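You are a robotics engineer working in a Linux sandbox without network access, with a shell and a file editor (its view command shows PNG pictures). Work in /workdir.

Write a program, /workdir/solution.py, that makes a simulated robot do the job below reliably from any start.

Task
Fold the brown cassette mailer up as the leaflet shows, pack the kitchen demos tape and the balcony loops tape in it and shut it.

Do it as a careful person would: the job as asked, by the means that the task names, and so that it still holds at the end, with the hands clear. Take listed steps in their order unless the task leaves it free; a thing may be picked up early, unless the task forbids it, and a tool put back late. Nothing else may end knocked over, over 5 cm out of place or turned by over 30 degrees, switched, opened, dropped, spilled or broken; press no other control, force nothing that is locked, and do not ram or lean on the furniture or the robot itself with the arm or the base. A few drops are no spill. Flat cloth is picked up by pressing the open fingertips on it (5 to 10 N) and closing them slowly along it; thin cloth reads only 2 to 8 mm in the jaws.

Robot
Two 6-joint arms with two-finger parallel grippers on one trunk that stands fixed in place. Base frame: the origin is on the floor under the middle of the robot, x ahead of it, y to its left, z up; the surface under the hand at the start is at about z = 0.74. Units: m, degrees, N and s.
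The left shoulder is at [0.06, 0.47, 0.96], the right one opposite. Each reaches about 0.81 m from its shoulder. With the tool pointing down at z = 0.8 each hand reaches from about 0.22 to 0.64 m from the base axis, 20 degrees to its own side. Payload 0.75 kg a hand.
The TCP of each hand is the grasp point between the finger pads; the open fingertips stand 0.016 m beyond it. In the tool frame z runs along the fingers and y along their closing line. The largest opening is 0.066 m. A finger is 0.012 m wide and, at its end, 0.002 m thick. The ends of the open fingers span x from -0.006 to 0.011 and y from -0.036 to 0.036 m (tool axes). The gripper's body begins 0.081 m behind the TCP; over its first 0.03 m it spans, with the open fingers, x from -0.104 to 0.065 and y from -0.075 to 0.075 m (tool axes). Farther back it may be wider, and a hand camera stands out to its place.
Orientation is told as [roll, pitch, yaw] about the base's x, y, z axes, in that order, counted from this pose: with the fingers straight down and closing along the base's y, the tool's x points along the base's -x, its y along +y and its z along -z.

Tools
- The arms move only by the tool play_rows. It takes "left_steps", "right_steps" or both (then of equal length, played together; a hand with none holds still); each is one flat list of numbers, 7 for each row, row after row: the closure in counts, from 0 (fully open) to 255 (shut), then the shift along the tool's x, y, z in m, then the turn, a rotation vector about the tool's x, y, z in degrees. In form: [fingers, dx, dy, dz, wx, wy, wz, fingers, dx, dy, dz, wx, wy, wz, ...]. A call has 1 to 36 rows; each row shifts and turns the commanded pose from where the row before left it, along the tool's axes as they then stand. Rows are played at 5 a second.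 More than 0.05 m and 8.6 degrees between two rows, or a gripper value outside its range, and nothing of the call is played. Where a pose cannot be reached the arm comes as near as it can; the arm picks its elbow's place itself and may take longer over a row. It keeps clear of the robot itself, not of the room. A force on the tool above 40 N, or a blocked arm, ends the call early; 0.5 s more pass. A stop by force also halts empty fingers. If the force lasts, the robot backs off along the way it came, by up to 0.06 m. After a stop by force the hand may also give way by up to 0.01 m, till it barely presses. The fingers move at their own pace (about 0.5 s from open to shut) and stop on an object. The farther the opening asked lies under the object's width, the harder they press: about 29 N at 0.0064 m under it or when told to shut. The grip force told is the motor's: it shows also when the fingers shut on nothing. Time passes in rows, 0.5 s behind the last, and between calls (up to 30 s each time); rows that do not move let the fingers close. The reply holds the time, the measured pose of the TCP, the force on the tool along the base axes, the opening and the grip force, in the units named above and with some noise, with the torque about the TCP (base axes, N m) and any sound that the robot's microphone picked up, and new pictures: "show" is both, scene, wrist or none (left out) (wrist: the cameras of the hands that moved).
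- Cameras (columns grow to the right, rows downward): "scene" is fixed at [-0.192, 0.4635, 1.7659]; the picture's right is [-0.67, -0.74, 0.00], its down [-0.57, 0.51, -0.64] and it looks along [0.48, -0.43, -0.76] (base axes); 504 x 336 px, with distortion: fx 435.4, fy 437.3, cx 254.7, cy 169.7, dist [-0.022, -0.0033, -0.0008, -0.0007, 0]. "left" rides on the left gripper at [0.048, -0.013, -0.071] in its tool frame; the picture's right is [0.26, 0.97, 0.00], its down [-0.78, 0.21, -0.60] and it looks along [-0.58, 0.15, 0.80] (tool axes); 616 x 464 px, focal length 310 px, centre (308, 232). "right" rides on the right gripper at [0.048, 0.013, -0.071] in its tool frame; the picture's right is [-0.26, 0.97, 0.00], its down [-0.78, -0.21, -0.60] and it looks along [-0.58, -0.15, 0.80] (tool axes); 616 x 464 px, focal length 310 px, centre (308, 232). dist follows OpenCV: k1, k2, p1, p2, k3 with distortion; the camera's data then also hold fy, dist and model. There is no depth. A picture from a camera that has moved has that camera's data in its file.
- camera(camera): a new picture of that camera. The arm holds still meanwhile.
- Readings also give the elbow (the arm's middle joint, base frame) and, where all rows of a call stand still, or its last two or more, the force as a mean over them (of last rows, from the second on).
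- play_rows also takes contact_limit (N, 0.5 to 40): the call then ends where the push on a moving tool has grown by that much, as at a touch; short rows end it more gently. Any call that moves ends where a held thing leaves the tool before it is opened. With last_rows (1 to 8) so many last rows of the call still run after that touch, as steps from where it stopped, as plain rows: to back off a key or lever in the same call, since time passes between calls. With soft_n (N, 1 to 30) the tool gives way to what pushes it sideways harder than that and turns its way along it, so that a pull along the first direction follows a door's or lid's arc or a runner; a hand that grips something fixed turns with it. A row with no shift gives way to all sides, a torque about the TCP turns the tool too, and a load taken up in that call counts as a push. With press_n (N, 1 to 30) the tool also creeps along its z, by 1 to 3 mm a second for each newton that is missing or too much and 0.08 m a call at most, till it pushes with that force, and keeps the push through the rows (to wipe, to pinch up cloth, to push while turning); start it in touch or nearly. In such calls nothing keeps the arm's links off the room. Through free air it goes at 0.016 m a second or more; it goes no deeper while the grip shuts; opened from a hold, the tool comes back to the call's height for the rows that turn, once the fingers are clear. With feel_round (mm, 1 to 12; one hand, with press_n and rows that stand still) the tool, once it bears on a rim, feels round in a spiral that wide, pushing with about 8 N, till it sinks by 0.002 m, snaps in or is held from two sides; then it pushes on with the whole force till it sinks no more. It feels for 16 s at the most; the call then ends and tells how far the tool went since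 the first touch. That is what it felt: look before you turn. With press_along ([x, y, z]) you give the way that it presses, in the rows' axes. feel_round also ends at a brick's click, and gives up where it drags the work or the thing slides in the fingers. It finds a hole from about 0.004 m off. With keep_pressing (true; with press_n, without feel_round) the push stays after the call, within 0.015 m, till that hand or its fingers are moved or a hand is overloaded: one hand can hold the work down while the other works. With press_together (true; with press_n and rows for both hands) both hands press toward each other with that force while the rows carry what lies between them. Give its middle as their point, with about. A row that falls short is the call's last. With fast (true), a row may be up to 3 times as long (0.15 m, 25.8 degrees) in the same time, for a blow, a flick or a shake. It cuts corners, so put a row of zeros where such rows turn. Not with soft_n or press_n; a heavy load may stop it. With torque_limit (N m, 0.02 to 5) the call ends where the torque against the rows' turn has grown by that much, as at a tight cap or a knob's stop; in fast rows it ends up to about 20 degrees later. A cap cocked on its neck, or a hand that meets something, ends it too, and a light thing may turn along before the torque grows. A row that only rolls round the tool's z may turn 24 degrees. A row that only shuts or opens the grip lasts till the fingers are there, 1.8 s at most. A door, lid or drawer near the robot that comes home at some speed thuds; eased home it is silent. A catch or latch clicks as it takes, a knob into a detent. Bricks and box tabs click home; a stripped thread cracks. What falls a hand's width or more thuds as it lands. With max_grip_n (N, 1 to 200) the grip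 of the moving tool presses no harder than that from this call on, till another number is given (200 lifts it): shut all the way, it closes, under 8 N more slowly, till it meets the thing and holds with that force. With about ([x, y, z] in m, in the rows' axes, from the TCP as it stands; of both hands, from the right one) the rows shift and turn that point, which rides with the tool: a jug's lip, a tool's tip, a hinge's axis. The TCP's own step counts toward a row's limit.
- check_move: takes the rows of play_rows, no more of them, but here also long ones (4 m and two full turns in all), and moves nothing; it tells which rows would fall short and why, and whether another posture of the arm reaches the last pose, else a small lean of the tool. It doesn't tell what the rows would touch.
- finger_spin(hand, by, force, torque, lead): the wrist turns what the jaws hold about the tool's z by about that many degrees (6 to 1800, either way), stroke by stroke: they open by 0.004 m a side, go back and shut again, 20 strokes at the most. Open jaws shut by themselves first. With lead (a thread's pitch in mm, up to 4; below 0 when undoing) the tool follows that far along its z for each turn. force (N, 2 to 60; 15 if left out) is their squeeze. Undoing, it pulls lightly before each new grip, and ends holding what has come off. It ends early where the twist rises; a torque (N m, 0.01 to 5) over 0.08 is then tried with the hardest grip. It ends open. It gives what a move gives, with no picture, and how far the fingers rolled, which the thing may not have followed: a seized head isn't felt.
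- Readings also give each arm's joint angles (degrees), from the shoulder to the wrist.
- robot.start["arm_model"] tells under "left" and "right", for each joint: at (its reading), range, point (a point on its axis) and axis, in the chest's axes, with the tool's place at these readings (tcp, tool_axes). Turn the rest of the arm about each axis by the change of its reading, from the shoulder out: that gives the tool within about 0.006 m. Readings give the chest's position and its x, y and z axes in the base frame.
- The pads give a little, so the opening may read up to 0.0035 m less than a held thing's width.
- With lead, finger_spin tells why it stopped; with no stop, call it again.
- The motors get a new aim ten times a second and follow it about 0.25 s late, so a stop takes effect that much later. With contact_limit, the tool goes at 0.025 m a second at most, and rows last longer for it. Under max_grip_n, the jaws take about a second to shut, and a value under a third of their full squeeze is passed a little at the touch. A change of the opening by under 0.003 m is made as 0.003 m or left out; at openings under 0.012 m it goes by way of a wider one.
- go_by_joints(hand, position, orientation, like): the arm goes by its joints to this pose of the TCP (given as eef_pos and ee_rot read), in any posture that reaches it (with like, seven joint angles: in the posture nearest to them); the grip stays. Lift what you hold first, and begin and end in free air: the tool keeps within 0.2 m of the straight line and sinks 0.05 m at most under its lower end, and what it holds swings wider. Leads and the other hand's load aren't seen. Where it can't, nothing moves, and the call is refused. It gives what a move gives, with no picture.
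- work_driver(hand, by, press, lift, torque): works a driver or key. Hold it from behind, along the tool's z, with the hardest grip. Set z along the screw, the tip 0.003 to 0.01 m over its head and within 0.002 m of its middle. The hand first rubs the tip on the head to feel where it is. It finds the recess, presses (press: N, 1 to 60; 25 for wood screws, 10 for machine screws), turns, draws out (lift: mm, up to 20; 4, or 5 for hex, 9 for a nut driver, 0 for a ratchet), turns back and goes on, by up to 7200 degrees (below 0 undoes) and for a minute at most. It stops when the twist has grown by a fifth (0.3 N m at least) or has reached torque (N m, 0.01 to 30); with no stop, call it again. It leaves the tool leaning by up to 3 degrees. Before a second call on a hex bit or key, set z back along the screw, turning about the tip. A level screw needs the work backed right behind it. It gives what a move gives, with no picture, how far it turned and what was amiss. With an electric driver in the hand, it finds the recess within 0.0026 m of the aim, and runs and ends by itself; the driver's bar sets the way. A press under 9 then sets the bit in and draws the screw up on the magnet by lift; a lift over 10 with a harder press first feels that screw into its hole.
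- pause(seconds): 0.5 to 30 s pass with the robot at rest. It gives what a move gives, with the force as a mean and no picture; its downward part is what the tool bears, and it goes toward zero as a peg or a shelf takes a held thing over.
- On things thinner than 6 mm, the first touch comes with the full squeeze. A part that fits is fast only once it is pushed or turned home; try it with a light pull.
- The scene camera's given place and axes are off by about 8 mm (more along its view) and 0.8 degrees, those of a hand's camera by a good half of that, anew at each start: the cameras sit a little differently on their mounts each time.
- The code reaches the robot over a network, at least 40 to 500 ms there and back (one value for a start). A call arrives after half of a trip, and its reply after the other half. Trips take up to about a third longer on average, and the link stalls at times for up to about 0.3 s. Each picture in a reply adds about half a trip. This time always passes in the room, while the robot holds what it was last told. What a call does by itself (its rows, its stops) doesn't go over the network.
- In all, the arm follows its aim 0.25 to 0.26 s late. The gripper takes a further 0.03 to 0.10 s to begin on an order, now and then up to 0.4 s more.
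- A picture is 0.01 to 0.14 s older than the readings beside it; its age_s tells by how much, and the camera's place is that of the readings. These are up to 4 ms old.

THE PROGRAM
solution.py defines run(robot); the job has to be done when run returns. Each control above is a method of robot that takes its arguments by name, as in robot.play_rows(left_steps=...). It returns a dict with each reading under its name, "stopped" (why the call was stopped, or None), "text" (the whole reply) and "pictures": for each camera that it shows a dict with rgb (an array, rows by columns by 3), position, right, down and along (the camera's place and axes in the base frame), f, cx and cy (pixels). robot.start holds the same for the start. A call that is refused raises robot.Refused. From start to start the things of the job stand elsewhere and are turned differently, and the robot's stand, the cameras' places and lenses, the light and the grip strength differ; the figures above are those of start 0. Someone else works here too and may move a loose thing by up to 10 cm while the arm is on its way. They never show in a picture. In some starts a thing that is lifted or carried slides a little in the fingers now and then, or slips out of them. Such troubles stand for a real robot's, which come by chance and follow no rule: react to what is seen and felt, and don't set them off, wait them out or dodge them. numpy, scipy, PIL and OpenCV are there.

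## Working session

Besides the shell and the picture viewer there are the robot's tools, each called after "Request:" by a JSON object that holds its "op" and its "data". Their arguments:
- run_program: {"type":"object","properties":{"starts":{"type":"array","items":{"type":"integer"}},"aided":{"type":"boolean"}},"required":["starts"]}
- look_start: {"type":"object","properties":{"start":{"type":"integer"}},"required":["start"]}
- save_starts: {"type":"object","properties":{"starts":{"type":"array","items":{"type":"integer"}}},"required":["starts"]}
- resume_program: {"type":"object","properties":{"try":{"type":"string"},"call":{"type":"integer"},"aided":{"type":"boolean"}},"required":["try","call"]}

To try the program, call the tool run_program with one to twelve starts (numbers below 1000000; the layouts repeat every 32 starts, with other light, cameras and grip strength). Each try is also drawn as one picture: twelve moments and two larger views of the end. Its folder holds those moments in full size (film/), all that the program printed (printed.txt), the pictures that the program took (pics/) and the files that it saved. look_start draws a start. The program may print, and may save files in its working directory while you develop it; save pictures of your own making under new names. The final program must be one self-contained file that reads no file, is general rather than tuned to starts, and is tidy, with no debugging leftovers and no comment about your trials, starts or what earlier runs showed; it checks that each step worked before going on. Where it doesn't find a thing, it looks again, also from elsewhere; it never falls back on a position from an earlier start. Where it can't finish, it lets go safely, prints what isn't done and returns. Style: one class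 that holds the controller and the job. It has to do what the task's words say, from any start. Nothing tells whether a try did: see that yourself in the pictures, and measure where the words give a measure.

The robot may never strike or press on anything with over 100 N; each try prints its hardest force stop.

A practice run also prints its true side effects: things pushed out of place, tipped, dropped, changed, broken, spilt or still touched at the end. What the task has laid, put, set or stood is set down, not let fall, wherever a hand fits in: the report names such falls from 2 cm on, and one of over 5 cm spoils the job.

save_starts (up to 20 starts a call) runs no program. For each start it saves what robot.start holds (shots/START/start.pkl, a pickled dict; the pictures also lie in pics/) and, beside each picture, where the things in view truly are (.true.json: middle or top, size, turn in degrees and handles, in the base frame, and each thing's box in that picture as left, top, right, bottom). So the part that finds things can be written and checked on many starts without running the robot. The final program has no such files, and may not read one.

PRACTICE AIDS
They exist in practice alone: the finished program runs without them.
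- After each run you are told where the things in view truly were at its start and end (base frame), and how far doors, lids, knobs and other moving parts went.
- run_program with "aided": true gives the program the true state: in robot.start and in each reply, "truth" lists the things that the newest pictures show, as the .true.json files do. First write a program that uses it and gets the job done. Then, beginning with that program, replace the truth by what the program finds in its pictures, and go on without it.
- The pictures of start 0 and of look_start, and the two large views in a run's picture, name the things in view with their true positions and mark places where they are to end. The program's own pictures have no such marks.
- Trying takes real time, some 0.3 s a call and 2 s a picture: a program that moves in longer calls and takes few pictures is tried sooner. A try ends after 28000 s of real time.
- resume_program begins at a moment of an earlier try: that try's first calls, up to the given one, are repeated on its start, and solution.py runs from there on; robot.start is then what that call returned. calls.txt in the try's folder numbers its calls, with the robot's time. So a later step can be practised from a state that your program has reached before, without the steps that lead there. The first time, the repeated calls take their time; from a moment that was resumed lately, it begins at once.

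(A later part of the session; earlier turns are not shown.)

Request:
{"op": "run_program", "data": {"starts": [130,131,132,133,134,135,136,137,138,139,140,141]}}

```text
start 130: the program ran to its end; ended at 1541 s after 513 calls; force stops 0; side effects: none; picture: runs/109_start130/film.png
truly, at the start (base frame, m): brown cassette mailer middle [0.336, 0.036, 0.741], turned -94.0 degrees; kitchen demos tape middle [0.395, -0.265, 0.784], turned -97.0 degrees; brown cassette mailer inside top [0.34, 0.035, 0.743], turned -94.0 degrees; balcony loops tape middle [0.386, -0.344, 0.784], turned -97.0 degrees; brown cassette mailer back wall middle [0.417, 0.03, 0.741], turned to -0.0 degrees (shut 90.0, open 0.0); brown cassette mailer front wall middle [0.255, 0.041, 0.741], turned to 0.0 degrees (shut 90.0, open 0.0); brown cassette mailer left outer wall middle [0.344, 0.148, 0.741], turned to -0.0 degrees (shut 90.0, open 0.0); brown cassette mailer right outer wall middle [0.328, -0.077, 0.741], turned to -0.0 degrees (shut 90.0, open 0.0); brown cassette mailer left back ear middle [0.423, 0.133, 0.741], turned to 0.0 degrees (shut 90.0, open 0.0); brown cassette mailer right back ear middle [0.409, -0.073, 0.741], turned to 0.0 degrees (shut 90.0, open 0.0); brown cassette mailer left front ear middle [0.263, 0.144, 0.741], turned to -0.0 degrees (shut 90.0, open 0.0); brown cassette mailer left wall top middle [0.346, 0.18, 0.741], turned to 0.0 degrees (shut 90.0, open 0.0); brown cassette mailer right front ear middle [0.249, -0.062, 0.741], turned to -0.0 degrees (shut 90.0, open 0.0); brown cassette mailer lid middle [0.497, 0.024, 0.741], turned to -0.0 degrees (shut 90.0, open 0.0); brown cassette mailer right wall top middle [0.326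, -0.109, 0.741], turned to 0.0 degrees (shut 90.0, open 0.0); brown cassette mailer left lid wing middle [0.504, 0.117, 0.741], turned to 0.0 degrees (shut 90.0, open 0.0)
truly, at the end (base frame, m): brown cassette mailer right wall top middle [0.335, 0.047, 0.799], turned to 91.2 degrees (shut 90.0, open 0.0); brown cassette mailer left wall top middle [0.368, 0.204, 0.799], turned to 91.3 degrees (shut 90.0, open 0.0); brown cassette mailer left lid wing middle [0.367, 0.194, 0.776], turned to 95.1 degrees (shut 90.0, open 0.0); brown cassette mailer right lid wing middle [0.338, 0.058, 0.776], turned to 96.8 degrees (shut 90.0, open 0.0); brown cassette mailer right outer wall middle [0.334, 0.044, 0.771], turned to 89.5 degrees (shut 90.0, open 0.0); brown cassette mailer left outer wall middle [0.369, 0.207, 0.771], turned to 89.5 degrees (shut 90.0, open 0.0); brown cassette mailer right inner wall middle [0.336, 0.051, 0.771], turned to 88.1 degrees (shut 90.0, open 0.0); brown cassette mailer left inner wall middle [0.368, 0.2, 0.771], turned to 88.0 degrees (shut 90.0, open 0.0); brown cassette mailer lid middle [0.352, 0.126, 0.797], turned to 91.4 degrees (shut 90.0, open 0.0); brown cassette mailer front wall middle [0.3, 0.137, 0.77], turned to 89.3 degrees (shut 90.0, open 0.0); brown cassette mailer tuck flap middle [0.303, 0.136, 0.769], turned to 88.1 degrees (shut 90.0, open 0.0); brown cassette mailer back wall middle [0.402, 0.115, 0.771], turned to 91.1 degrees (shut 90.0, open 0.0); tape stand middle [0.39, -0.307, 0.753], turned -97.0 degrees
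truly, parts that move: brown cassette mailer back wall turns from 90 (shut) to 0 (open) degrees: -0 at the start, -0.2 to 133 on the way, 91.1 at the end; brown cassette mailer front wall turns from 90 (shut) to 0 (open) degrees: 0 at the start, -0.1 to 144.6 on the way, 89.3 at the end; brown cassette mailer left outer wall turns from 90 (shut) to 0 (open) degrees: -0 at the start, -0 to 90.4 on the way, 89.5 at the end; brown cassette mailer right outer wall turns from 90 (shut) to 0 (open) degrees: -0 at the start, -0 to 90.5 on the way, 89.5 at the end; brown cassette mailer left back ear turns from 90 (shut) to 0 (open) degrees: 0 at the start, -21.6 to 143.1 on the way, 89.5 at the end; brown cassette mailer right back ear turns from 90 (shut) to 0 (open) degrees: 0 at the start, -0.5 to 134.6 on the way, 89.5 at the end; brown cassette mailer left front ear turns from 90 (shut) to 0 (open) degrees: -0 at the start, -28.1 to 144.1 on the way, 89.4 at the end; brown cassette mailer left wall top turns from 90 (shut) to 0 (open) degrees: 0 at the start, 0 to 99.4 on the way, 91.3 at the end
Done: both tapes are packed and the mailer is shut.

start 131: the program ran to its end; ended at 1659 s after 527 calls; force stops 0; side effects: none; picture: runs/109_start131/film.png
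truly, at the start (base frame, m): brown cassette mailer middle [0.355, 0.017, 0.742], turned -74.0 degrees; kitchen demos tape middle [0.382, -0.219, 0.785], turned -74.0 degrees; brown cassette mailer inside top [0.359, 0.018, 0.743], turned -74.0 degrees; balcony loops tape middle [0.405, -0.296, 0.784], turned -74.0 degrees; brown cassette mailer front wall middle [0.277, -0.005, 0.742], turned to 0.0 degrees (shut 90.0, open 0.0); brown cassette mailer back wall middle [0.433, 0.04, 0.742], turned to -0.0 degrees (shut 90.0, open 0.0); brown cassette mailer left outer wall middle [0.324, 0.126, 0.742], turned to -0.0 degrees (shut 90.0, open 0.0); brown cassette mailer right outer wall middle [0.386, -0.091, 0.742], turned to 0.1 degrees (shut 90.0, open 0.0); brown cassette mailer left front ear middle [0.25, 0.094, 0.742], turned to 0.0 degrees (shut 90.0, open 0.0); brown cassette mailer left back ear middle [0.404, 0.138, 0.742], turned to -0.0 degrees (shut 90.0, open 0.0); brown cassette mailer right front ear middle [0.306, -0.104, 0.742], turned to -0.0 degrees (shut 90.0, open 0.0); brown cassette mailer right back ear middle [0.46, -0.06, 0.742], turned to -0.0 degrees (shut 90.0, open 0.0); brown cassette mailer left wall top middle [0.315, 0.157, 0.742], turned to 0.0 degrees (shut 90.0, open 0.0); tape stand middle [0.393, -0.258, 0.754], turned -74.0 degrees; brown cassette mailer right wall top middle [0.395, -0.122, 0.742], turned to -0.2 degrees (shut 90.0, open 0.0); brown cassette mailer lid middle [0.51, 0.062, 0.742], turned to 0.0 degrees (shut 90.0, open 0.0)
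truly, at the end (base frame, m): brown cassette mailer left wall top middle [0.371, 0.195, 0.8], turned to 88.0 degrees (shut 90.0, open 0.0); brown cassette mailer right wall top middle [0.341, 0.037, 0.799], turned to 90.6 degrees (shut 90.0, open 0.0); brown cassette mailer left lid wing middle [0.37, 0.184, 0.776], turned to 95.9 degrees (shut 90.0, open 0.0); brown cassette mailer left outer wall middle [0.372, 0.198, 0.771], turned to 89.5 degrees (shut 90.0, open 0.0); brown cassette mailer right lid wing middle [0.344, 0.048, 0.776], turned to 97.2 degrees (shut 90.0, open 0.0); brown cassette mailer left inner wall middle [0.37, 0.191, 0.771], turned to 91.3 degrees (shut 90.0, open 0.0); brown cassette mailer right outer wall middle [0.34, 0.034, 0.771], turned to 89.5 degrees (shut 90.0, open 0.0); brown cassette mailer right inner wall middle [0.342, 0.041, 0.771], turned to 88.7 degrees (shut 90.0, open 0.0); brown cassette mailer lid middle [0.356, 0.116, 0.797], turned to 91.5 degrees (shut 90.0, open 0.0); brown cassette mailer front wall middle [0.304, 0.126, 0.77], turned to 89.3 degrees (shut 90.0, open 0.0); brown cassette mailer tuck flap middle [0.307, 0.126, 0.769], turned to 88.1 degrees (shut 90.0, open 0.0); brown cassette mailer back wall middle [0.407, 0.106, 0.771], turned to 91.1 degrees (shut 90.0, open 0.0); tape stand middle [0.393, -0.258, 0.753], turned -74.0 degrees
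truly, parts that move: brown cassette mailer front wall turns from 90 (shut) to 0 (open) degrees: 0 at the start, -0.8 to 144.7 on the way, 89.3 at the end; brown cassette mailer back wall turns from 90 (shut) to 0 (open) degrees: -0 at the start, -0 to 133 on the way, 91.1 at the end; brown cassette mailer left outer wall turns from 90 (shut) to 0 (open) degrees: -0 at the start, -0 to 90.4 on the way, 89.5 at the end; brown cassette mailer right outer wall turns from 90 (shut) to 0 (open) degrees: 0.1 at the start, 0 to 90.5 on the way, 89.5 at the end; brown cassette mailer left front ear turns from 90 (shut) to 0 (open) degrees: 0 at the start, -26.9 to 152.9 on the way, 89.4 at the end; brown cassette mailer left back ear turns from 90 (shut) to 0 (open) degrees: -0 at the start, -21.6 to 142.5 on the way, 89.5 at the end; brown cassette mailer right front ear turns from 90 (shut) to 0 (open) degrees: -0 at the start, -23 to 140.5 on the way, 89.4 at the end; brown cassette mailer right back ear turns from 90 (shut) to 0 (open) degrees: -0 at the start, -0.4 to 135.9 on the way, 89.5 at the end
Done: both tapes are packed and the mailer is shut.

start 132: the program ran to its end; ended at 1474 s after 541 calls; force stops 0; side effects: none; picture: runs/109_start132/film.png
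truly, at the start (base frame, m): brown cassette mailer middle [0.324, 0.133, 0.741], turned -94.0 degrees; kitchen demos tape middle [0.417, -0.165, 0.784], turned -94.0 degrees; brown cassette mailer inside top [0.328, 0.133, 0.743], turned -94.0 degrees; balcony loops tape middle [0.412, -0.245, 0.784], turned -94.0 degrees; brown cassette mailer right inner wall middle [0.311, -0.043, 0.741], turned to 0.0 degrees (shut 90.0, open 0.0); tape stand middle [0.414, -0.205, 0.753], turned -94.0 degrees; brown cassette mailer back wall middle [0.406, 0.127, 0.741], turned to -0.0 degrees (shut 90.0, open 0.0); brown cassette mailer right wall top middle [0.313, -0.011, 0.741], turned to 0.0 degrees (shut 90.0, open 0.0); brown cassette mailer front wall middle [0.243, 0.139, 0.741], turned to 0.0 degrees (shut 90.0, open 0.0); brown cassette mailer right outer wall middle [0.316, 0.021, 0.741], turned to -0.0 degrees (shut 90.0, open 0.0); brown cassette mailer right back ear middle [0.396, 0.024, 0.741], turned to 0.0 degrees (shut 90.0, open 0.0); brown cassette mailer left outer wall middle [0.332, 0.245, 0.741], turned to -0.0 degrees (shut 90.0, open 0.0); brown cassette mailer right front ear middle [0.237, 0.036, 0.741], turned to -0.0 degrees (shut 90.0, open 0.0); brown cassette mailer left back ear middle [0.412, 0.23, 0.741], turned to 0.0 degrees (shut 90.0, open 0.0); brown cassette mailer left front ear middle [0.252, 0.242, 0.741], turned to -0.0 degrees (shut 90.0, open 0.0); brown cassette mailer left wall top middle [0.335, 0.278, 0.741], turned to 0.0 degrees (shut 90.0, open 0.0)
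truly, at the end (base frame, m): brown cassette mailer right wall top middle [0.335, 0.041, 0.799], turned to 93.1 degrees (shut 90.0, open 0.0); brown cassette mailer left wall top middle [0.367, 0.198, 0.799], turned to 90.9 degrees (shut 90.0, open 0.0); brown cassette mailer right lid wing middle [0.338, 0.051, 0.776], turned to 96.3 degrees (shut 90.0, open 0.0); brown cassette mailer left lid wing middle [0.366, 0.188, 0.776], turned to 95.6 degrees (shut 90.0, open 0.0); brown cassette mailer right outer wall middle [0.334, 0.037, 0.771], turned to 89.5 degrees (shut 90.0, open 0.0); brown cassette mailer left outer wall middle [0.368, 0.201, 0.771], turned to 89.5 degrees (shut 90.0, open 0.0); brown cassette mailer right inner wall middle [0.336, 0.044, 0.771], turned to 86.2 degrees (shut 90.0, open 0.0); brown cassette mailer left inner wall middle [0.366, 0.194, 0.771], turned to 88.4 degrees (shut 90.0, open 0.0); brown cassette mailer lid middle [0.351, 0.119, 0.797], turned to 91.4 degrees (shut 90.0, open 0.0); brown cassette mailer front wall middle [0.299, 0.13, 0.77], turned to 89.2 degrees (shut 90.0, open 0.0); brown cassette mailer tuck flap middle [0.302, 0.129, 0.769], turned to 88.2 degrees (shut 90.0, open 0.0); brown cassette mailer back wall middle [0.402, 0.109, 0.771], turned to 91.2 degrees (shut 90.0, open 0.0); tape stand middle [0.414, -0.208, 0.753], turned -94.0 degrees
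truly, parts that move: brown cassette mailer right inner wall turns from 90 (shut) to 0 (open) degrees: 0 at the start, 0 to 111.4 on the way, 86.2 at the end; brown cassette mailer back wall turns from 90 (shut) to 0 (open) degrees: -0 at the start, -0.2 to 133.3 on the way, 91.2 at the end; brown cassette mailer right wall top turns from 90 (shut) to 0 (open) degrees: 0 at the start, 0 to 98.2 on the way, 93.1 at the end; brown cassette mailer front wall turns from 90 (shut) to 0 (open) degrees: 0 at the start, 0 to 142.8 on the way, 89.2 at the end; brown cassette mailer right outer wall turns from 90 (shut) to 0 (open) degrees: -0 at the start, -0 to 90.5 on the way, 89.5 at the end; brown cassette mailer right back ear turns from 90 (shut) to 0 (open) degrees: 0 at the start, -1.4 to 134.8 on the way, 89.5 at the end; brown cassette mailer left outer wall turns from 90 (shut) to 0 (open) degrees: -0 at the start, -0 to 90.4 on the way, 89.5 at the end; brown cassette mailer right front ear turns from 90 (shut) to 0 (open) degrees: -0 at the start, -14.3 to 148.6 on the way, 89.4 at the end
Setback: the right hand does not hold the kitchen demos tape: it is 0.0 mm open
Done: both tapes are packed and the mailer is shut.

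start 133: the program ran to its end; ended at 1456 s after 516 calls; force stops 0; side effects: none; picture: runs/109_start133/film.png
truly, at the start (base frame, m): brown cassette mailer middle [0.268, 0.118, 0.742], turned -62.0 degrees; kitchen demos tape middle [0.394, -0.117, 0.785], turned -97.0 degrees; brown cassette mailer inside top [0.271, 0.12, 0.743], turned -62.0 degrees; balcony loops tape middle [0.384, -0.197, 0.784], turned -97.0 degrees; tape stand middle [0.389, -0.157, 0.754], turned -97.0 degrees; brown cassette mailer back wall middle [0.34, 0.157, 0.742], turned to -0.1 degrees (shut 90.0, open 0.0); brown cassette mailer right inner wall middle [0.351, -0.038, 0.742], turned to -0.1 degrees (shut 90.0, open 0.0); brown cassette mailer right wall top middle [0.336, -0.01, 0.742], turned to -0.1 degrees (shut 90.0, open 0.0); brown cassette mailer right back ear middle [0.387, 0.065, 0.742], turned to -0.0 degrees (shut 90.0, open 0.0); brown cassette mailer lid middle [0.41, 0.194, 0.742], turned to 0.0 degrees (shut 90.0, open 0.0); brown cassette mailer left back ear middle [0.29, 0.247, 0.742], turned to -0.0 degrees (shut 90.0, open 0.0); brown cassette mailer right front ear middle [0.245, -0.01, 0.742], turned to -0.0 degrees (shut 90.0, open 0.0); brown cassette mailer right outer wall middle [0.321, 0.019, 0.742], turned to 0.1 degrees (shut 90.0, open 0.0); brown cassette mailer right lid wing middle [0.454, 0.112, 0.742], turned to -0.0 degrees (shut 90.0, open 0.0); brown cassette mailer left outer wall middle [0.214, 0.217, 0.742], turned to -0.0 degrees (shut 90.0, open 0.0); brown cassette mailer left lid wing middle [0.366, 0.277, 0.742], turned to -0.0 degrees (shut 90.0, open 0.0)
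truly, at the end (base frame, m): brown cassette mailer left wall top middle [0.376, 0.193, 0.8], turned to 87.2 degrees (shut 90.0, open 0.0); brown cassette mailer right wall top middle [0.345, 0.036, 0.799], turned to 92.2 degrees (shut 90.0, open 0.0); brown cassette mailer left lid wing middle [0.375, 0.183, 0.776], turned to 95.3 degrees (shut 90.0, open 0.0); brown cassette mailer right lid wing middle [0.348, 0.047, 0.776], turned to 99.0 degrees (shut 90.0, open 0.0); brown cassette mailer left outer wall middle [0.377, 0.197, 0.771], turned to 89.5 degrees (shut 90.0, open 0.0); brown cassette mailer right outer wall middle [0.344, 0.033, 0.771], turned to 89.5 degrees (shut 90.0, open 0.0); brown cassette mailer left inner wall middle [0.376, 0.19, 0.771], turned to 92.1 degrees (shut 90.0, open 0.0); brown cassette mailer right inner wall middle [0.345, 0.04, 0.771], turned to 87.1 degrees (shut 90.0, open 0.0); brown cassette mailer lid middle [0.361, 0.115, 0.797], turned to 91.4 degrees (shut 90.0, open 0.0); brown cassette mailer front wall middle [0.309, 0.125, 0.77], turned to 89.3 degrees (shut 90.0, open 0.0); brown cassette mailer tuck flap middle [0.312, 0.125, 0.769], turned to 88.1 degrees (shut 90.0, open 0.0); brown cassette mailer back wall middle [0.411, 0.105, 0.771], turned to 91.2 degrees (shut 90.0, open 0.0); tape stand middle [0.388, -0.161, 0.753], turned -97.0 degrees; mailer leaflet middle [0.707, 0.135, 0.873], turned -84.0 degrees; blue synth plug middle [0.52, -0.305, 0.747], turned -90.0 degrees
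truly, parts that move: brown cassette mailer back wall turns from 90 (shut) to 0 (open) degrees: -0.1 at the start, -0.1 to 132.5 on the way, 91.2 at the end; brown cassette mailer right inner wall turns from 90 (shut) to 0 (open) degrees: -0.1 at the start, -0.3 to 105.8 on the way, 87.1 at the end; brown cassette mailer right wall top turns from 90 (shut) to 0 (open) degrees: -0.1 at the start, -0.1 to 96.6 on the way, 92.2 at the end; brown cassette mailer right back ear turns from 90 (shut) to 0 (open) degrees: -0 at the start, -0.7 to 136.5 on the way, 89.5 at the end; brown cassette mailer lid turns from 90 (shut) to 0 (open) degrees: 0 at the start, -3.9 to 91.5 on the way, 91.4 at the end; brown cassette mailer left back ear turns from 90 (shut) to 0 (open) degrees: -0 at the start, -21.7 to 142.5 on the way, 89.5 at the end; brown cassette mailer right front ear turns from 90 (shut) to 0 (open) degrees: -0 at the start, -14.1 to 142.6 on the way, 89.4 at the end; brown cassette mailer right outer wall turns from 90 (shut) to 0 (open) degrees: 0.1 at the start, 0 to 90.5 on the way, 89.5 at the end
Done: both tapes are packed and the mailer is shut.

start 134: the program ran to its end; ended at 1549 s after 530 calls; force stops 0; side effects: none; picture: runs/109_start134/film.png
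truly, at the start (base frame, m): brown cassette mailer middle [0.353, 0.012, 0.741], turned -100.0 degrees; kitchen demos tape middle [0.482, -0.216, 0.784], turned -97.0 degrees; brown cassette mailer inside top [0.357, 0.011, 0.743], turned -100.0 degrees; balcony loops tape middle [0.472, -0.295, 0.784], turned -97.0 degrees; tape stand middle [0.477, -0.255, 0.753], turned -97.0 degrees; brown cassette mailer front wall middle [0.273, 0.026, 0.741], turned to -0.0 degrees (shut 90.0, open 0.0); brown cassette mailer left front ear middle [0.292, 0.127, 0.741], turned to -0.0 degrees (shut 90.0, open 0.0); brown cassette mailer left outer wall middle [0.372, 0.123, 0.741], turned to -0.0 degrees (shut 90.0, open 0.0); brown cassette mailer left wall top middle [0.378, 0.155, 0.741], turned to 0.0 degrees (shut 90.0, open 0.0); brown cassette mailer right front ear middle [0.257, -0.076, 0.741], turned to -0.0 degrees (shut 90.0, open 0.0); brown cassette mailer left inner wall middle [0.383, 0.186, 0.741], turned to 0.0 degrees (shut 90.0, open 0.0); brown cassette mailer back wall middle [0.434, -0.002, 0.741], turned to -0.0 degrees (shut 90.0, open 0.0); blue synth plug middle [0.62, -0.406, 0.747], turned -90.0 degrees; brown cassette mailer right outer wall middle [0.334, -0.099, 0.741], turned to -0.0 degrees (shut 90.0, open 0.0); brown cassette mailer left back ear middle [0.45, 0.1, 0.741], turned to 0.0 degrees (shut 90.0, open 0.0); blue synth plug middle [0.62, -0.431, 0.747], turned -90.0 degrees
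truly, at the end (base frame, m): brown cassette mailer middle [0.372, 0.115, 0.741], turned -99.0 degrees; brown cassette mailer left wall top middle [0.385, 0.194, 0.8], turned to 90.2 degrees (shut 90.0, open 0.0); brown cassette mailer right wall top middle [0.358, 0.036, 0.799], turned to 91.7 degrees (shut 90.0, open 0.0); brown cassette mailer left lid wing middle [0.384, 0.183, 0.776], turned to 96.4 degrees (shut 90.0, open 0.0); brown cassette mailer left outer wall middle [0.385, 0.197, 0.771], turned to 89.5 degrees (shut 90.0, open 0.0); brown cassette mailer left inner wall middle [0.384, 0.19, 0.771], turned to 89.1 degrees (shut 90.0, open 0.0); brown cassette mailer right lid wing middle [0.361, 0.045, 0.776], turned to 94.4 degrees (shut 90.0, open 0.0); brown cassette mailer right outer wall middle [0.358, 0.032, 0.771], turned to 89.5 degrees (shut 90.0, open 0.0); brown cassette mailer right inner wall middle [0.359, 0.039, 0.771], turned to 87.6 degrees (shut 90.0, open 0.0); brown cassette mailer lid middle [0.372, 0.115, 0.797], turned to 91.5 degrees (shut 90.0, open 0.0); brown cassette mailer front wall middle [0.32, 0.123, 0.77], turned to 89.3 degrees (shut 90.0, open 0.0); brown cassette mailer tuck flap middle [0.323, 0.123, 0.769], turned to 88.1 degrees (shut 90.0, open 0.0); brown cassette mailer back wall middle [0.423, 0.106, 0.771], turned to 91.1 degrees (shut 90.0, open 0.0); tape stand middle [0.477, -0.256, 0.753], turned -97.0 degrees
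truly, parts that move: brown cassette mailer front wall turns from 90 (shut) to 0 (open) degrees: -0 at the start, -0 to 144.5 on the way, 89.3 at the end; brown cassette mailer left front ear turns from 90 (shut) to 0 (open) degrees: -0 at the start, -26.8 to 149.3 on the way, 89.4 at the end; brown cassette mailer left outer wall turns from 90 (shut) to 0 (open) degrees: -0 at the start, -0 to 90.4 on the way, 89.5 at the end; brown cassette mailer left wall top turns from 90 (shut) to 0 (open) degrees: 0 at the start, -0.1 to 98.8 on the way, 90.2 at the end; brown cassette mailer right front ear turns from 90 (shut) to 0 (open) degrees: -0 at the start, -22.5 to 140.6 on the way, 89.4 at the end; brown cassette mailer left inner wall turns from 90 (shut) to 0 (open) degrees: 0 at the start, -0.1 to 110.1 on the way, 89.1 at the end; brown cassette mailer back wall turns from 90 (shut) to 0 (open) degrees: -0 at the start, -0.1 to 133.6 on the way, 91.1 at the end; brown cassette mailer right outer wall turns from 90 (shut) to 0 (open) degrees: -0 at the start, -0 to 90.5 on the way, 89.5 at the end
Done: both tapes are packed and the mailer is shut.

start 135: the program ran to its end; ended at 2119 s after 824 calls; force stops 0; side effects: none; picture: runs/109_start135/film.png
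truly, at the start (base frame, m): brown cassette mailer middle [0.391, 0.049, 0.741], turned -68.0 degrees; kitchen demos tape middle [0.401, -0.226, 0.784], turned -93.0 degrees; brown cassette mailer inside top [0.395, 0.05, 0.743], turned -68.0 degrees; balcony loops tape middle [0.397, -0.306, 0.784], turned -93.0 degrees; tape stand middle [0.399, -0.266, 0.753], turned -93.0 degrees; brown cassette mailer right inner wall middle [0.456, -0.116, 0.741], turned to 0.0 degrees (shut 90.0, open 0.0); brown cassette mailer left outer wall middle [0.35, 0.153, 0.741], turned to -0.0 degrees (shut 90.0, open 0.0); brown cassette mailer right front ear middle [0.354, -0.077, 0.741], turned to -0.0 degrees (shut 90.0, open 0.0); brown cassette mailer left front ear middle [0.279, 0.115, 0.741], turned to -0.0 degrees (shut 90.0, open 0.0); brown cassette mailer front wall middle [0.316, 0.019, 0.741], turned to 0.0 degrees (shut 90.0, open 0.0); brown cassette mailer right wall top middle [0.444, -0.086, 0.741], turned to 0.0 degrees (shut 90.0, open 0.0); brown cassette mailer left wall top middle [0.338, 0.183, 0.741], turned to 0.0 degrees (shut 90.0, open 0.0); brown cassette mailer left back ear middle [0.428, 0.174, 0.741], turned to 0.0 degrees (shut 90.0, open 0.0); brown cassette mailer left inner wall middle [0.326, 0.213, 0.741], turned to 0.0 degrees (shut 90.0, open 0.0); brown cassette mailer back wall middle [0.467, 0.079, 0.741], turned to -0.0 degrees (shut 90.0, open 0.0); brown cassette mailer right outer wall middle [0.432, -0.056, 0.741], turned to -0.0 degrees (shut 90.0, open 0.0)
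truly, at the end (base frame, m): brown cassette mailer middle [0.354, 0.128, 0.741], turned -100.0 degrees; kitchen demos tape middle [0.401, -0.226, 0.784], turned -93.0 degrees; brown cassette mailer inside top [0.358, 0.127, 0.743], turned -100.0 degrees; balcony loops tape middle [0.397, -0.306, 0.784], turned -93.0 degrees; brown cassette mailer right lid wing middle [0.421, 0.022, 0.846], turned to 3.0 degrees (shut 90.0, open 0.0); brown cassette mailer tuck flap middle [0.46, 0.109, 0.918], turned to -0.0 degrees (shut 90.0, open 0.0); brown cassette mailer left lid wing middle [0.45, 0.205, 0.847], turned to 9.0 degrees (shut 90.0, open 0.0); brown cassette mailer right inner wall middle [0.338, 0.037, 0.803], turned to 71.1 degrees (shut 90.0, open 0.0); brown cassette mailer right wall top middle [0.334, 0.01, 0.791], turned to 39.1 degrees (shut 90.0, open 0.0); brown cassette mailer lid middle [0.438, 0.113, 0.845], turned to -0.1 degrees (shut 90.0, open 0.0); brown cassette mailer left front ear middle [0.334, 0.217, 0.772], turned to 76.9 degrees (shut 90.0, open 0.0); brown cassette mailer right back ear middle [0.378, 0.039, 0.775], turned to 81.1 degrees (shut 90.0, open 0.0); brown cassette mailer right front ear middle [0.306, 0.053, 0.772], turned to 85.6 degrees (shut 90.0, open 0.0); brown cassette mailer right outer wall middle [0.337, 0.028, 0.764], turned to 51.7 degrees (shut 90.0, open 0.0); brown cassette mailer left back ear middle [0.41, 0.21, 0.774], turned to 63.2 degrees (shut 90.0, open 0.0); brown cassette mailer left inner wall middle [0.383, 0.301, 0.752], turned to -0.3 degrees (shut 90.0, open 0.0)
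truly, parts that move: brown cassette mailer right inner wall turns from 90 (shut) to 0 (open) degrees: 0 at the start, -0.1 to 119.6 on the way, 71.1 at the end; brown cassette mailer left outer wall turns from 90 (shut) to 0 (open) degrees: -0 at the start, -0 to 24.5 on the way, 6.4 at the end; brown cassette mailer right front ear turns from 90 (shut) to 0 (open) degrees: -0 at the start, -23.4 to 143.6 on the way, 85.6 at the end; brown cassette mailer left front ear turns from 90 (shut) to 0 (open) degrees: -0 at the start, -29.4 to 147.3 on the way, 76.9 at the end; brown cassette mailer front wall turns from 90 (shut) to 0 (open) degrees: 0 at the start, 0 to 144.8 on the way, 81 at the end; brown cassette mailer right wall top turns from 90 (shut) to 0 (open) degrees: 0 at the start, 0 to 71.2 on the way, 39.1 at the end; brown cassette mailer left wall top turns from 90 (shut) to 0 (open) degrees: 0 at the start, -0.4 to 5.1 on the way, -0.4 at the end; brown cassette mailer left back ear turns from 90 (shut) to 0 (open) degrees: 0 at the start, -21.6 to 133.5 on the way, 63.2 at the end
Setback: the right inner wall did not click home
Setback: the right inner wall did not click home
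Setback: the right inner wall did not click home
Setback: the right inner wall did not click home
Setback: the right inner wall did not click home
Stopped: it did not work in several tries. Not done: right side rolled, left side rolled, first tape packed, second tape packed, tuck flap bent, left wing bent, right wing bent, lid shut.

start 136: the program ran to its end; ended at 1621 s after 542 calls; force stops 0; side effects: none; picture: runs/109_start136/film.png
truly, at the start (base frame, m): brown cassette mailer middle [0.314, 0.056, 0.741], turned -91.0 degrees; kitchen demos tape middle [0.448, -0.232, 0.784], turned -106.0 degrees; brown cassette mailer inside top [0.318, 0.055, 0.743], turned -91.0 degrees; balcony loops tape middle [0.426, -0.309, 0.784], turned -106.0 degrees; brown cassette mailer left outer wall middle [0.316, 0.168, 0.741], turned to -0.0 degrees (shut 90.0, open 0.0); brown cassette mailer left back ear middle [0.396, 0.156, 0.741], turned to 0.0 degrees (shut 90.0, open 0.0); brown cassette mailer back wall middle [0.395, 0.054, 0.741], turned to -0.0 degrees (shut 90.0, open 0.0); tape stand middle [0.437, -0.27, 0.753], turned -106.0 degrees; brown cassette mailer left wall top middle [0.317, 0.2, 0.741], turned to 0.0 degrees (shut 90.0, open 0.0); brown cassette mailer left front ear middle [0.236, 0.16, 0.741], turned to -0.0 degrees (shut 90.0, open 0.0); brown cassette mailer front wall middle [0.232, 0.057, 0.741], turned to 0.0 degrees (shut 90.0, open 0.0); brown cassette mailer left inner wall middle [0.318, 0.232, 0.741], turned to 0.0 degrees (shut 90.0, open 0.0); brown cassette mailer left lid wing middle [0.478, 0.145, 0.741], turned to 0.0 degrees (shut 90.0, open 0.0); brown cassette mailer lid middle [0.475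, 0.052, 0.741], turned to -0.0 degrees (shut 90.0, open 0.0); brown cassette mailer right back ear middle [0.391, -0.049, 0.741], turned to 0.0 degrees (shut 90.0, open 0.0); brown cassette mailer right outer wall middle [0.311, -0.057, 0.741], turned to -0.0 degrees (shut 90.0, open 0.0)
truly, at the end (base frame, m): brown cassette mailer right wall top middle [0.343, 0.029, 0.8], turned to 90.1 degrees (shut 90.0, open 0.0); brown cassette mailer left wall top middle [0.379, 0.186, 0.8], turned to 84.7 degrees (shut 90.0, open 0.0); brown cassette mailer right lid wing middle [0.346, 0.038, 0.776], turned to 92.5 degrees (shut 90.0, open 0.0); brown cassette mailer right outer wall middle [0.342, 0.026, 0.771], turned to 89.5 degrees (shut 90.0, open 0.0); brown cassette mailer left lid wing middle [0.377, 0.176, 0.776], turned to 95.4 degrees (shut 90.0, open 0.0); brown cassette mailer right inner wall middle [0.344, 0.033, 0.771], turned to 89.2 degrees (shut 90.0, open 0.0); brown cassette mailer left outer wall middle [0.379, 0.189, 0.771], turned to 89.5 degrees (shut 90.0, open 0.0); brown cassette mailer left inner wall middle [0.378, 0.182, 0.772], turned to 94.5 degrees (shut 90.0, open 0.0); brown cassette mailer lid middle [0.361, 0.107, 0.797], turned to 91.5 degrees (shut 90.0, open 0.0); brown cassette mailer front wall middle [0.309, 0.119, 0.77], turned to 89.3 degrees (shut 90.0, open 0.0); brown cassette mailer tuck flap middle [0.312, 0.119, 0.769], turned to 88.1 degrees (shut 90.0, open 0.0); brown cassette mailer back wall middle [0.411, 0.096, 0.771], turned to 91.1 degrees (shut 90.0, open 0.0); tape stand middle [0.436, -0.272, 0.753], turned -106.0 degrees
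truly, parts that move: brown cassette mailer left outer wall turns from 90 (shut) to 0 (open) degrees: -0 at the start, -0 to 90.4 on the way, 89.5 at the end; brown cassette mailer left back ear turns from 90 (shut) to 0 (open) degrees: 0 at the start, -20.6 to 141.4 on the way, 89.5 at the end; brown cassette mailer back wall turns from 90 (shut) to 0 (open) degrees: -0 at the start, -0 to 133.4 on the way, 91.1 at the end; brown cassette mailer left wall top turns from 90 (shut) to 0 (open) degrees: 0 at the start, 0 to 99.4 on the way, 84.7 at the end; brown cassette mailer left front ear turns from 90 (shut) to 0 (open) degrees: -0 at the start, -29.3 to 145.4 on the way, 89.4 at the end; brown cassette mailer front wall turns from 90 (shut) to 0 (open) degrees: 0 at the start, 0 to 143.1 on the way, 89.3 at the end; brown cassette mailer left inner wall turns from 90 (shut) to 0 (open) degrees: 0 at the start, 0 to 110.5 on the way, 94.5 at the end; brown cassette mailer left lid wing turns from 90 (shut) to 0 (open) degrees: 0 at the start, -0.7 to 163.3 on the way, 95.4 at the end
Done: both tapes are packed and the mailer is shut.

start 137: the program ran to its end; ended at 1432 s after 514 calls; force stops 0; side effects: none; picture: runs/109_start137/film.png
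truly, at the start (base frame, m): brown cassette mailer middle [0.395, 0.118, 0.741], turned -79.0 degrees; kitchen demos tape middle [0.442, -0.173, 0.784], turned -82.0 degrees; brown cassette mailer inside top [0.399, 0.119, 0.743], turned -79.0 degrees; balcony loops tape middle [0.453, -0.252, 0.784], turned -82.0 degrees; brown cassette mailer left front ear middle [0.296, 0.203, 0.741], turned to -0.0 degrees (shut 90.0, open 0.0); brown cassette mailer front wall middle [0.316, 0.102, 0.741], turned to 0.0 degrees (shut 90.0, open 0.0); tape stand middle [0.448, -0.212, 0.753], turned -82.0 degrees; brown cassette mailer right inner wall middle [0.43, -0.055, 0.741], turned to 0.0 degrees (shut 90.0, open 0.0); brown cassette mailer right front ear middle [0.337, 0.001, 0.741], turned to -0.0 degrees (shut 90.0, open 0.0); brown cassette mailer left outer wall middle [0.373, 0.228, 0.741], turned to -0.0 degrees (shut 90.0, open 0.0); brown cassette mailer right wall top middle [0.424, -0.024, 0.741], turned to 0.0 degrees (shut 90.0, open 0.0); brown cassette mailer left wall top middle [0.366, 0.26, 0.741], turned to 0.0 degrees (shut 90.0, open 0.0); brown cassette mailer right outer wall middle [0.418, 0.008, 0.741], turned to -0.0 degrees (shut 90.0, open 0.0); brown cassette mailer left inner wall middle [0.36, 0.291, 0.741], turned to 0.0 degrees (shut 90.0, open 0.0); brown cassette mailer left back ear middle [0.453, 0.235, 0.741], turned to 0.0 degrees (shut 90.0, open 0.0); brown cassette mailer back wall middle [0.475, 0.134, 0.741], turned to -0.0 degrees (shut 90.0, open 0.0)
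truly, at the end (base frame, m): brown cassette mailer left wall top middle [0.368, 0.198, 0.8], turned to 88.1 degrees (shut 90.0, open 0.0); brown cassette mailer right wall top middle [0.34, 0.041, 0.8], turned to 89.7 degrees (shut 90.0, open 0.0); brown cassette mailer left lid wing middle [0.367, 0.188, 0.776], turned to 96.1 degrees (shut 90.0, open 0.0); brown cassette mailer left outer wall middle [0.368, 0.202, 0.771], turned to 89.5 degrees (shut 90.0, open 0.0); brown cassette mailer right lid wing middle [0.342, 0.051, 0.776], turned to 97.2 degrees (shut 90.0, open 0.0); brown cassette mailer left inner wall middle [0.367, 0.195, 0.771], turned to 91.2 degrees (shut 90.0, open 0.0); brown cassette mailer right outer wall middle [0.339, 0.037, 0.771], turned to 89.5 degrees (shut 90.0, open 0.0); brown cassette mailer right inner wall middle [0.34, 0.044, 0.771], turned to 89.6 degrees (shut 90.0, open 0.0); brown cassette mailer lid middle [0.354, 0.119, 0.797], turned to 91.4 degrees (shut 90.0, open 0.0); brown cassette mailer front wall middle [0.302, 0.129, 0.77], turned to 89.3 degrees (shut 90.0, open 0.0); brown cassette mailer tuck flap middle [0.305, 0.128, 0.769], turned to 88.1 degrees (shut 90.0, open 0.0); brown cassette mailer back wall middle [0.405, 0.11, 0.771], turned to 91.1 degrees (shut 90.0, open 0.0); tape stand middle [0.448, -0.214, 0.753], turned -82.0 degrees
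truly, parts that move: brown cassette mailer left front ear turns from 90 (shut) to 0 (open) degrees: -0 at the start, -28.6 to 151.8 on the way, 89.4 at the end; brown cassette mailer front wall turns from 90 (shut) to 0 (open) degrees: 0 at the start, 0 to 143.4 on the way, 89.3 at the end; brown cassette mailer right inner wall turns from 90 (shut) to 0 (open) degrees: 0 at the start, -0.2 to 105.8 on the way, 89.6 at the end; brown cassette mailer right front ear turns from 90 (shut) to 0 (open) degrees: -0 at the start, -14.3 to 144.1 on the way, 89.4 at the end; brown cassette mailer left outer wall turns from 90 (shut) to 0 (open) degrees: -0 at the start, -0 to 90.4 on the way, 89.5 at the end; brown cassette mailer right wall top turns from 90 (shut) to 0 (open) degrees: 0 at the start, 0 to 92.3 on the way, 89.7 at the end; brown cassette mailer left wall top turns from 90 (shut) to 0 (open) degrees: 0 at the start, -0.1 to 98.7 on the way, 88.1 at the end; brown cassette mailer right outer wall turns from 90 (shut) to 0 (open) degrees: -0 at the start, -0 to 90.5 on the way, 89.5 at the end
Done: both tapes are packed and the mailer is shut.

start 138: the program ran to its end; ended at 1502 s after 518 calls; force stops 0; side effects: none; picture: runs/109_start138/film.png
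truly, at the start (base frame, m): brown cassette mailer middle [0.319, 0.04, 0.741], turned -63.0 degrees; kitchen demos tape middle [0.377, -0.227, 0.784], turned -94.0 degrees; brown cassette mailer inside top [0.323, 0.042, 0.743], turned -63.0 degrees; balcony loops tape middle [0.372, -0.307, 0.784], turned -94.0 degrees; brown cassette mailer back wall middle [0.392, 0.077, 0.741], turned to -0.0 degrees (shut 90.0, open 0.0); brown cassette mailer right back ear middle [0.437, -0.015, 0.741], turned to 0.0 degrees (shut 90.0, open 0.0); brown cassette mailer right outer wall middle [0.371, -0.06, 0.741], turned to -0.0 degrees (shut 90.0, open 0.0); brown cassette mailer front wall middle [0.247, 0.003, 0.741], turned to 0.0 degrees (shut 90.0, open 0.0); brown cassette mailer left back ear middle [0.343, 0.168, 0.741], turned to 0.0 degrees (shut 90.0, open 0.0); brown cassette mailer lid middle [0.462, 0.114, 0.741], turned to -0.0 degrees (shut 90.0, open 0.0); brown cassette mailer left outer wall middle [0.267, 0.14, 0.741], turned to -0.0 degrees (shut 90.0, open 0.0); brown cassette mailer right wall top middle [0.385, -0.089, 0.741], turned to 0.0 degrees (shut 90.0, open 0.0); brown cassette mailer right front ear middle [0.295, -0.088, 0.741], turned to -0.0 degrees (shut 90.0, open 0.0); brown cassette mailer right lid wing middle [0.506, 0.031, 0.741], turned to 0.0 degrees (shut 90.0, open 0.0); brown cassette mailer left front ear middle [0.201, 0.095, 0.741], turned to -0.0 degrees (shut 90.0, open 0.0); brown cassette mailer left wall top middle [0.253, 0.169, 0.741], turned to 0.0 degrees (shut 90.0, open 0.0)
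truly, at the end (base frame, m): brown cassette mailer left wall top middle [0.37, 0.191, 0.799], turned to 92.1 degrees (shut 90.0, open 0.0); brown cassette mailer right wall top middle [0.338, 0.034, 0.799], turned to 91.4 degrees (shut 90.0, open 0.0); brown cassette mailer left lid wing middle [0.369, 0.181, 0.776], turned to 96.2 degrees (shut 90.0, open 0.0); brown cassette mailer left outer wall middle [0.371, 0.194, 0.771], turned to 89.5 degrees (shut 90.0, open 0.0); brown cassette mailer left inner wall middle [0.37, 0.187, 0.771], turned to 87.2 degrees (shut 90.0, open 0.0); brown cassette mailer right lid wing middle [0.341, 0.044, 0.776], turned to 96.2 degrees (shut 90.0, open 0.0); brown cassette mailer right outer wall middle [0.338, 0.031, 0.771], turned to 89.5 degrees (shut 90.0, open 0.0); brown cassette mailer lid middle [0.355, 0.112, 0.797], turned to 91.5 degrees (shut 90.0, open 0.0); brown cassette mailer right inner wall middle [0.339, 0.038, 0.771], turned to 87.9 degrees (shut 90.0, open 0.0); brown cassette mailer front wall middle [0.303, 0.123, 0.77], turned to 89.3 degrees (shut 90.0, open 0.0); brown cassette mailer tuck flap middle [0.305, 0.123, 0.769], turned to 88.1 degrees (shut 90.0, open 0.0); brown cassette mailer back wall middle [0.405, 0.102, 0.771], turned to 91.1 degrees (shut 90.0, open 0.0); tape stand middle [0.373, -0.27, 0.753], turned -93.0 degrees; mailer leaflet middle [0.714, 0.069, 0.873], turned -91.0 degrees
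truly, parts that move: brown cassette mailer back wall turns from 90 (shut) to 0 (open) degrees: -0 at the start, -0.2 to 132.6 on the way, 91.1 at the end; brown cassette mailer right back ear turns from 90 (shut) to 0 (open) degrees: 0 at the start, -0.4 to 133.1 on the way, 89.4 at the end; brown cassette mailer right outer wall turns from 90 (shut) to 0 (open) degrees: -0 at the start, -0 to 90.5 on the way, 89.5 at the end; brown cassette mailer front wall turns from 90 (shut) to 0 (open) degrees: 0 at the start, 0 to 143.3 on the way, 89.3 at the end; brown cassette mailer left back ear turns from 90 (shut) to 0 (open) degrees: 0 at the start, -21.8 to 145.7 on the way, 89.5 at the end; brown cassette mailer lid turns from 90 (shut) to 0 (open) degrees: -0 at the start, -4.1 to 91.5 on the way, 91.5 at the end; brown cassette mailer left outer wall turns from 90 (shut) to 0 (open) degrees: -0 at the start, -0 to 90.4 on the way, 89.5 at the end; brown cassette mailer right wall top turns from 90 (shut) to 0 (open) degrees: 0 at the start, 0 to 97.8 on the way, 91.4 at the end
Done: both tapes are packed and the mailer is shut.

start 139: the program ran to its end; ended at 1679 s after 519 calls; force stops 0; side effects: none; picture: runs/109_start139/film.png
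truly, at the start (base frame, m): brown cassette mailer middle [0.369, 0.19, 0.741], turned -56.0 degrees; kitchen demos tape middle [0.341, -0.12, 0.784], turned -80.0 degrees; brown cassette mailer inside top [0.372, 0.192, 0.743], turned -56.0 degrees; balcony loops tape middle [0.355, -0.198, 0.784], turned -80.0 degrees; tape stand middle [0.348, -0.159, 0.753], turned -80.0 degrees; brown cassette mailer left back ear middle [0.377, 0.32, 0.741], turned to 0.0 degrees (shut 90.0, open 0.0); brown cassette mailer right front ear middle [0.36, 0.06, 0.741], turned to -0.0 degrees (shut 90.0, open 0.0); brown cassette mailer back wall middle [0.436, 0.236, 0.741], turned to -0.0 degrees (shut 90.0, open 0.0); brown cassette mailer left outer wall middle [0.306, 0.283, 0.741], turned to -0.0 degrees (shut 90.0, open 0.0); brown cassette mailer left lid wing middle [0.451, 0.358, 0.741], turned to 0.0 degrees (shut 90.0, open 0.0); brown cassette mailer left wall top middle [0.288, 0.31, 0.741], turned to 0.0 degrees (shut 90.0, open 0.0); brown cassette mailer right inner wall middle [0.468, 0.044, 0.741], turned to 0.0 degrees (shut 90.0, open 0.0); brown cassette mailer lid middle [0.502, 0.281, 0.741], turned to -0.0 degrees (shut 90.0, open 0.0); brown cassette mailer right wall top middle [0.45, 0.07, 0.741], turned to 0.0 degrees (shut 90.0, open 0.0); brown cassette mailer left inner wall middle [0.27, 0.336, 0.741], turned to 0.0 degrees (shut 90.0, open 0.0); brown cassette mailer right outer wall middle [0.432, 0.097, 0.741], turned to -0.0 degrees (shut 90.0, open 0.0)
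truly, at the end (base frame, m): brown cassette mailer right wall top middle [0.343, 0.037, 0.799], turned to 90.9 degrees (shut 90.0, open 0.0); brown cassette mailer left wall top middle [0.372, 0.194, 0.8], turned to 86.2 degrees (shut 90.0, open 0.0); brown cassette mailer right lid wing middle [0.345, 0.046, 0.776], turned to 94.6 degrees (shut 90.0, open 0.0); brown cassette mailer right outer wall middle [0.342, 0.033, 0.771], turned to 89.5 degrees (shut 90.0, open 0.0); brown cassette mailer left lid wing middle [0.371, 0.184, 0.776], turned to 95.2 degrees (shut 90.0, open 0.0); brown cassette mailer right inner wall middle [0.343, 0.04, 0.771], turned to 88.4 degrees (shut 90.0, open 0.0); brown cassette mailer left outer wall middle [0.372, 0.198, 0.771], turned to 89.5 degrees (shut 90.0, open 0.0); brown cassette mailer left inner wall middle [0.371, 0.191, 0.771], turned to 93.1 degrees (shut 90.0, open 0.0); brown cassette mailer lid middle [0.358, 0.115, 0.797], turned to 91.5 degrees (shut 90.0, open 0.0); brown cassette mailer front wall middle [0.305, 0.125, 0.77], turned to 89.3 degrees (shut 90.0, open 0.0); brown cassette mailer tuck flap middle [0.308, 0.125, 0.769], turned to 88.1 degrees (shut 90.0, open 0.0); brown cassette mailer back wall middle [0.408, 0.106, 0.771], turned to 91.1 degrees (shut 90.0, open 0.0); tape stand middle [0.348, -0.161, 0.753], turned -79.0 degrees; blue synth plug middle [0.52, -0.305, 0.747], turned -90.0 degrees; mailer leaflet middle [0.732, 0.143, 0.873], turned -97.0 degrees
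truly, parts that move: brown cassette mailer left back ear turns from 90 (shut) to 0 (open) degrees: 0 at the start, -21.8 to 143.6 on the way, 89.5 at the end; brown cassette mailer right front ear turns from 90 (shut) to 0 (open) degrees: -0 at the start, -22 to 141.4 on the way, 89.4 at the end; brown cassette mailer back wall turns from 90 (shut) to 0 (open) degrees: -0 at the start, -0.1 to 131.6 on the way, 91.1 at the end; brown cassette mailer left outer wall turns from 90 (shut) to 0 (open) degrees: -0 at the start, -0 to 90.4 on the way, 89.5 at the end; brown cassette mailer left lid wing turns from 90 (shut) to 0 (open) degrees: 0 at the start, 0 to 162.9 on the way, 95.2 at the end; brown cassette mailer left wall top turns from 90 (shut) to 0 (open) degrees: 0 at the start, 0 to 99.4 on the way, 86.2 at the end; brown cassette mailer right inner wall turns from 90 (shut) to 0 (open) degrees: 0 at the start, -0.2 to 105.8 on the way, 88.4 at the end; brown cassette mailer lid turns from 90 (shut) to 0 (open) degrees: -0 at the start, -3.8 to 91.5 on the way, 91.5 at the end
Done: both tapes are packed and the mailer is shut.

start 140: the program ran to its end; ended at 1431 s after 513 calls; force stops 0; side effects: none; picture: runs/109_start140/film.png
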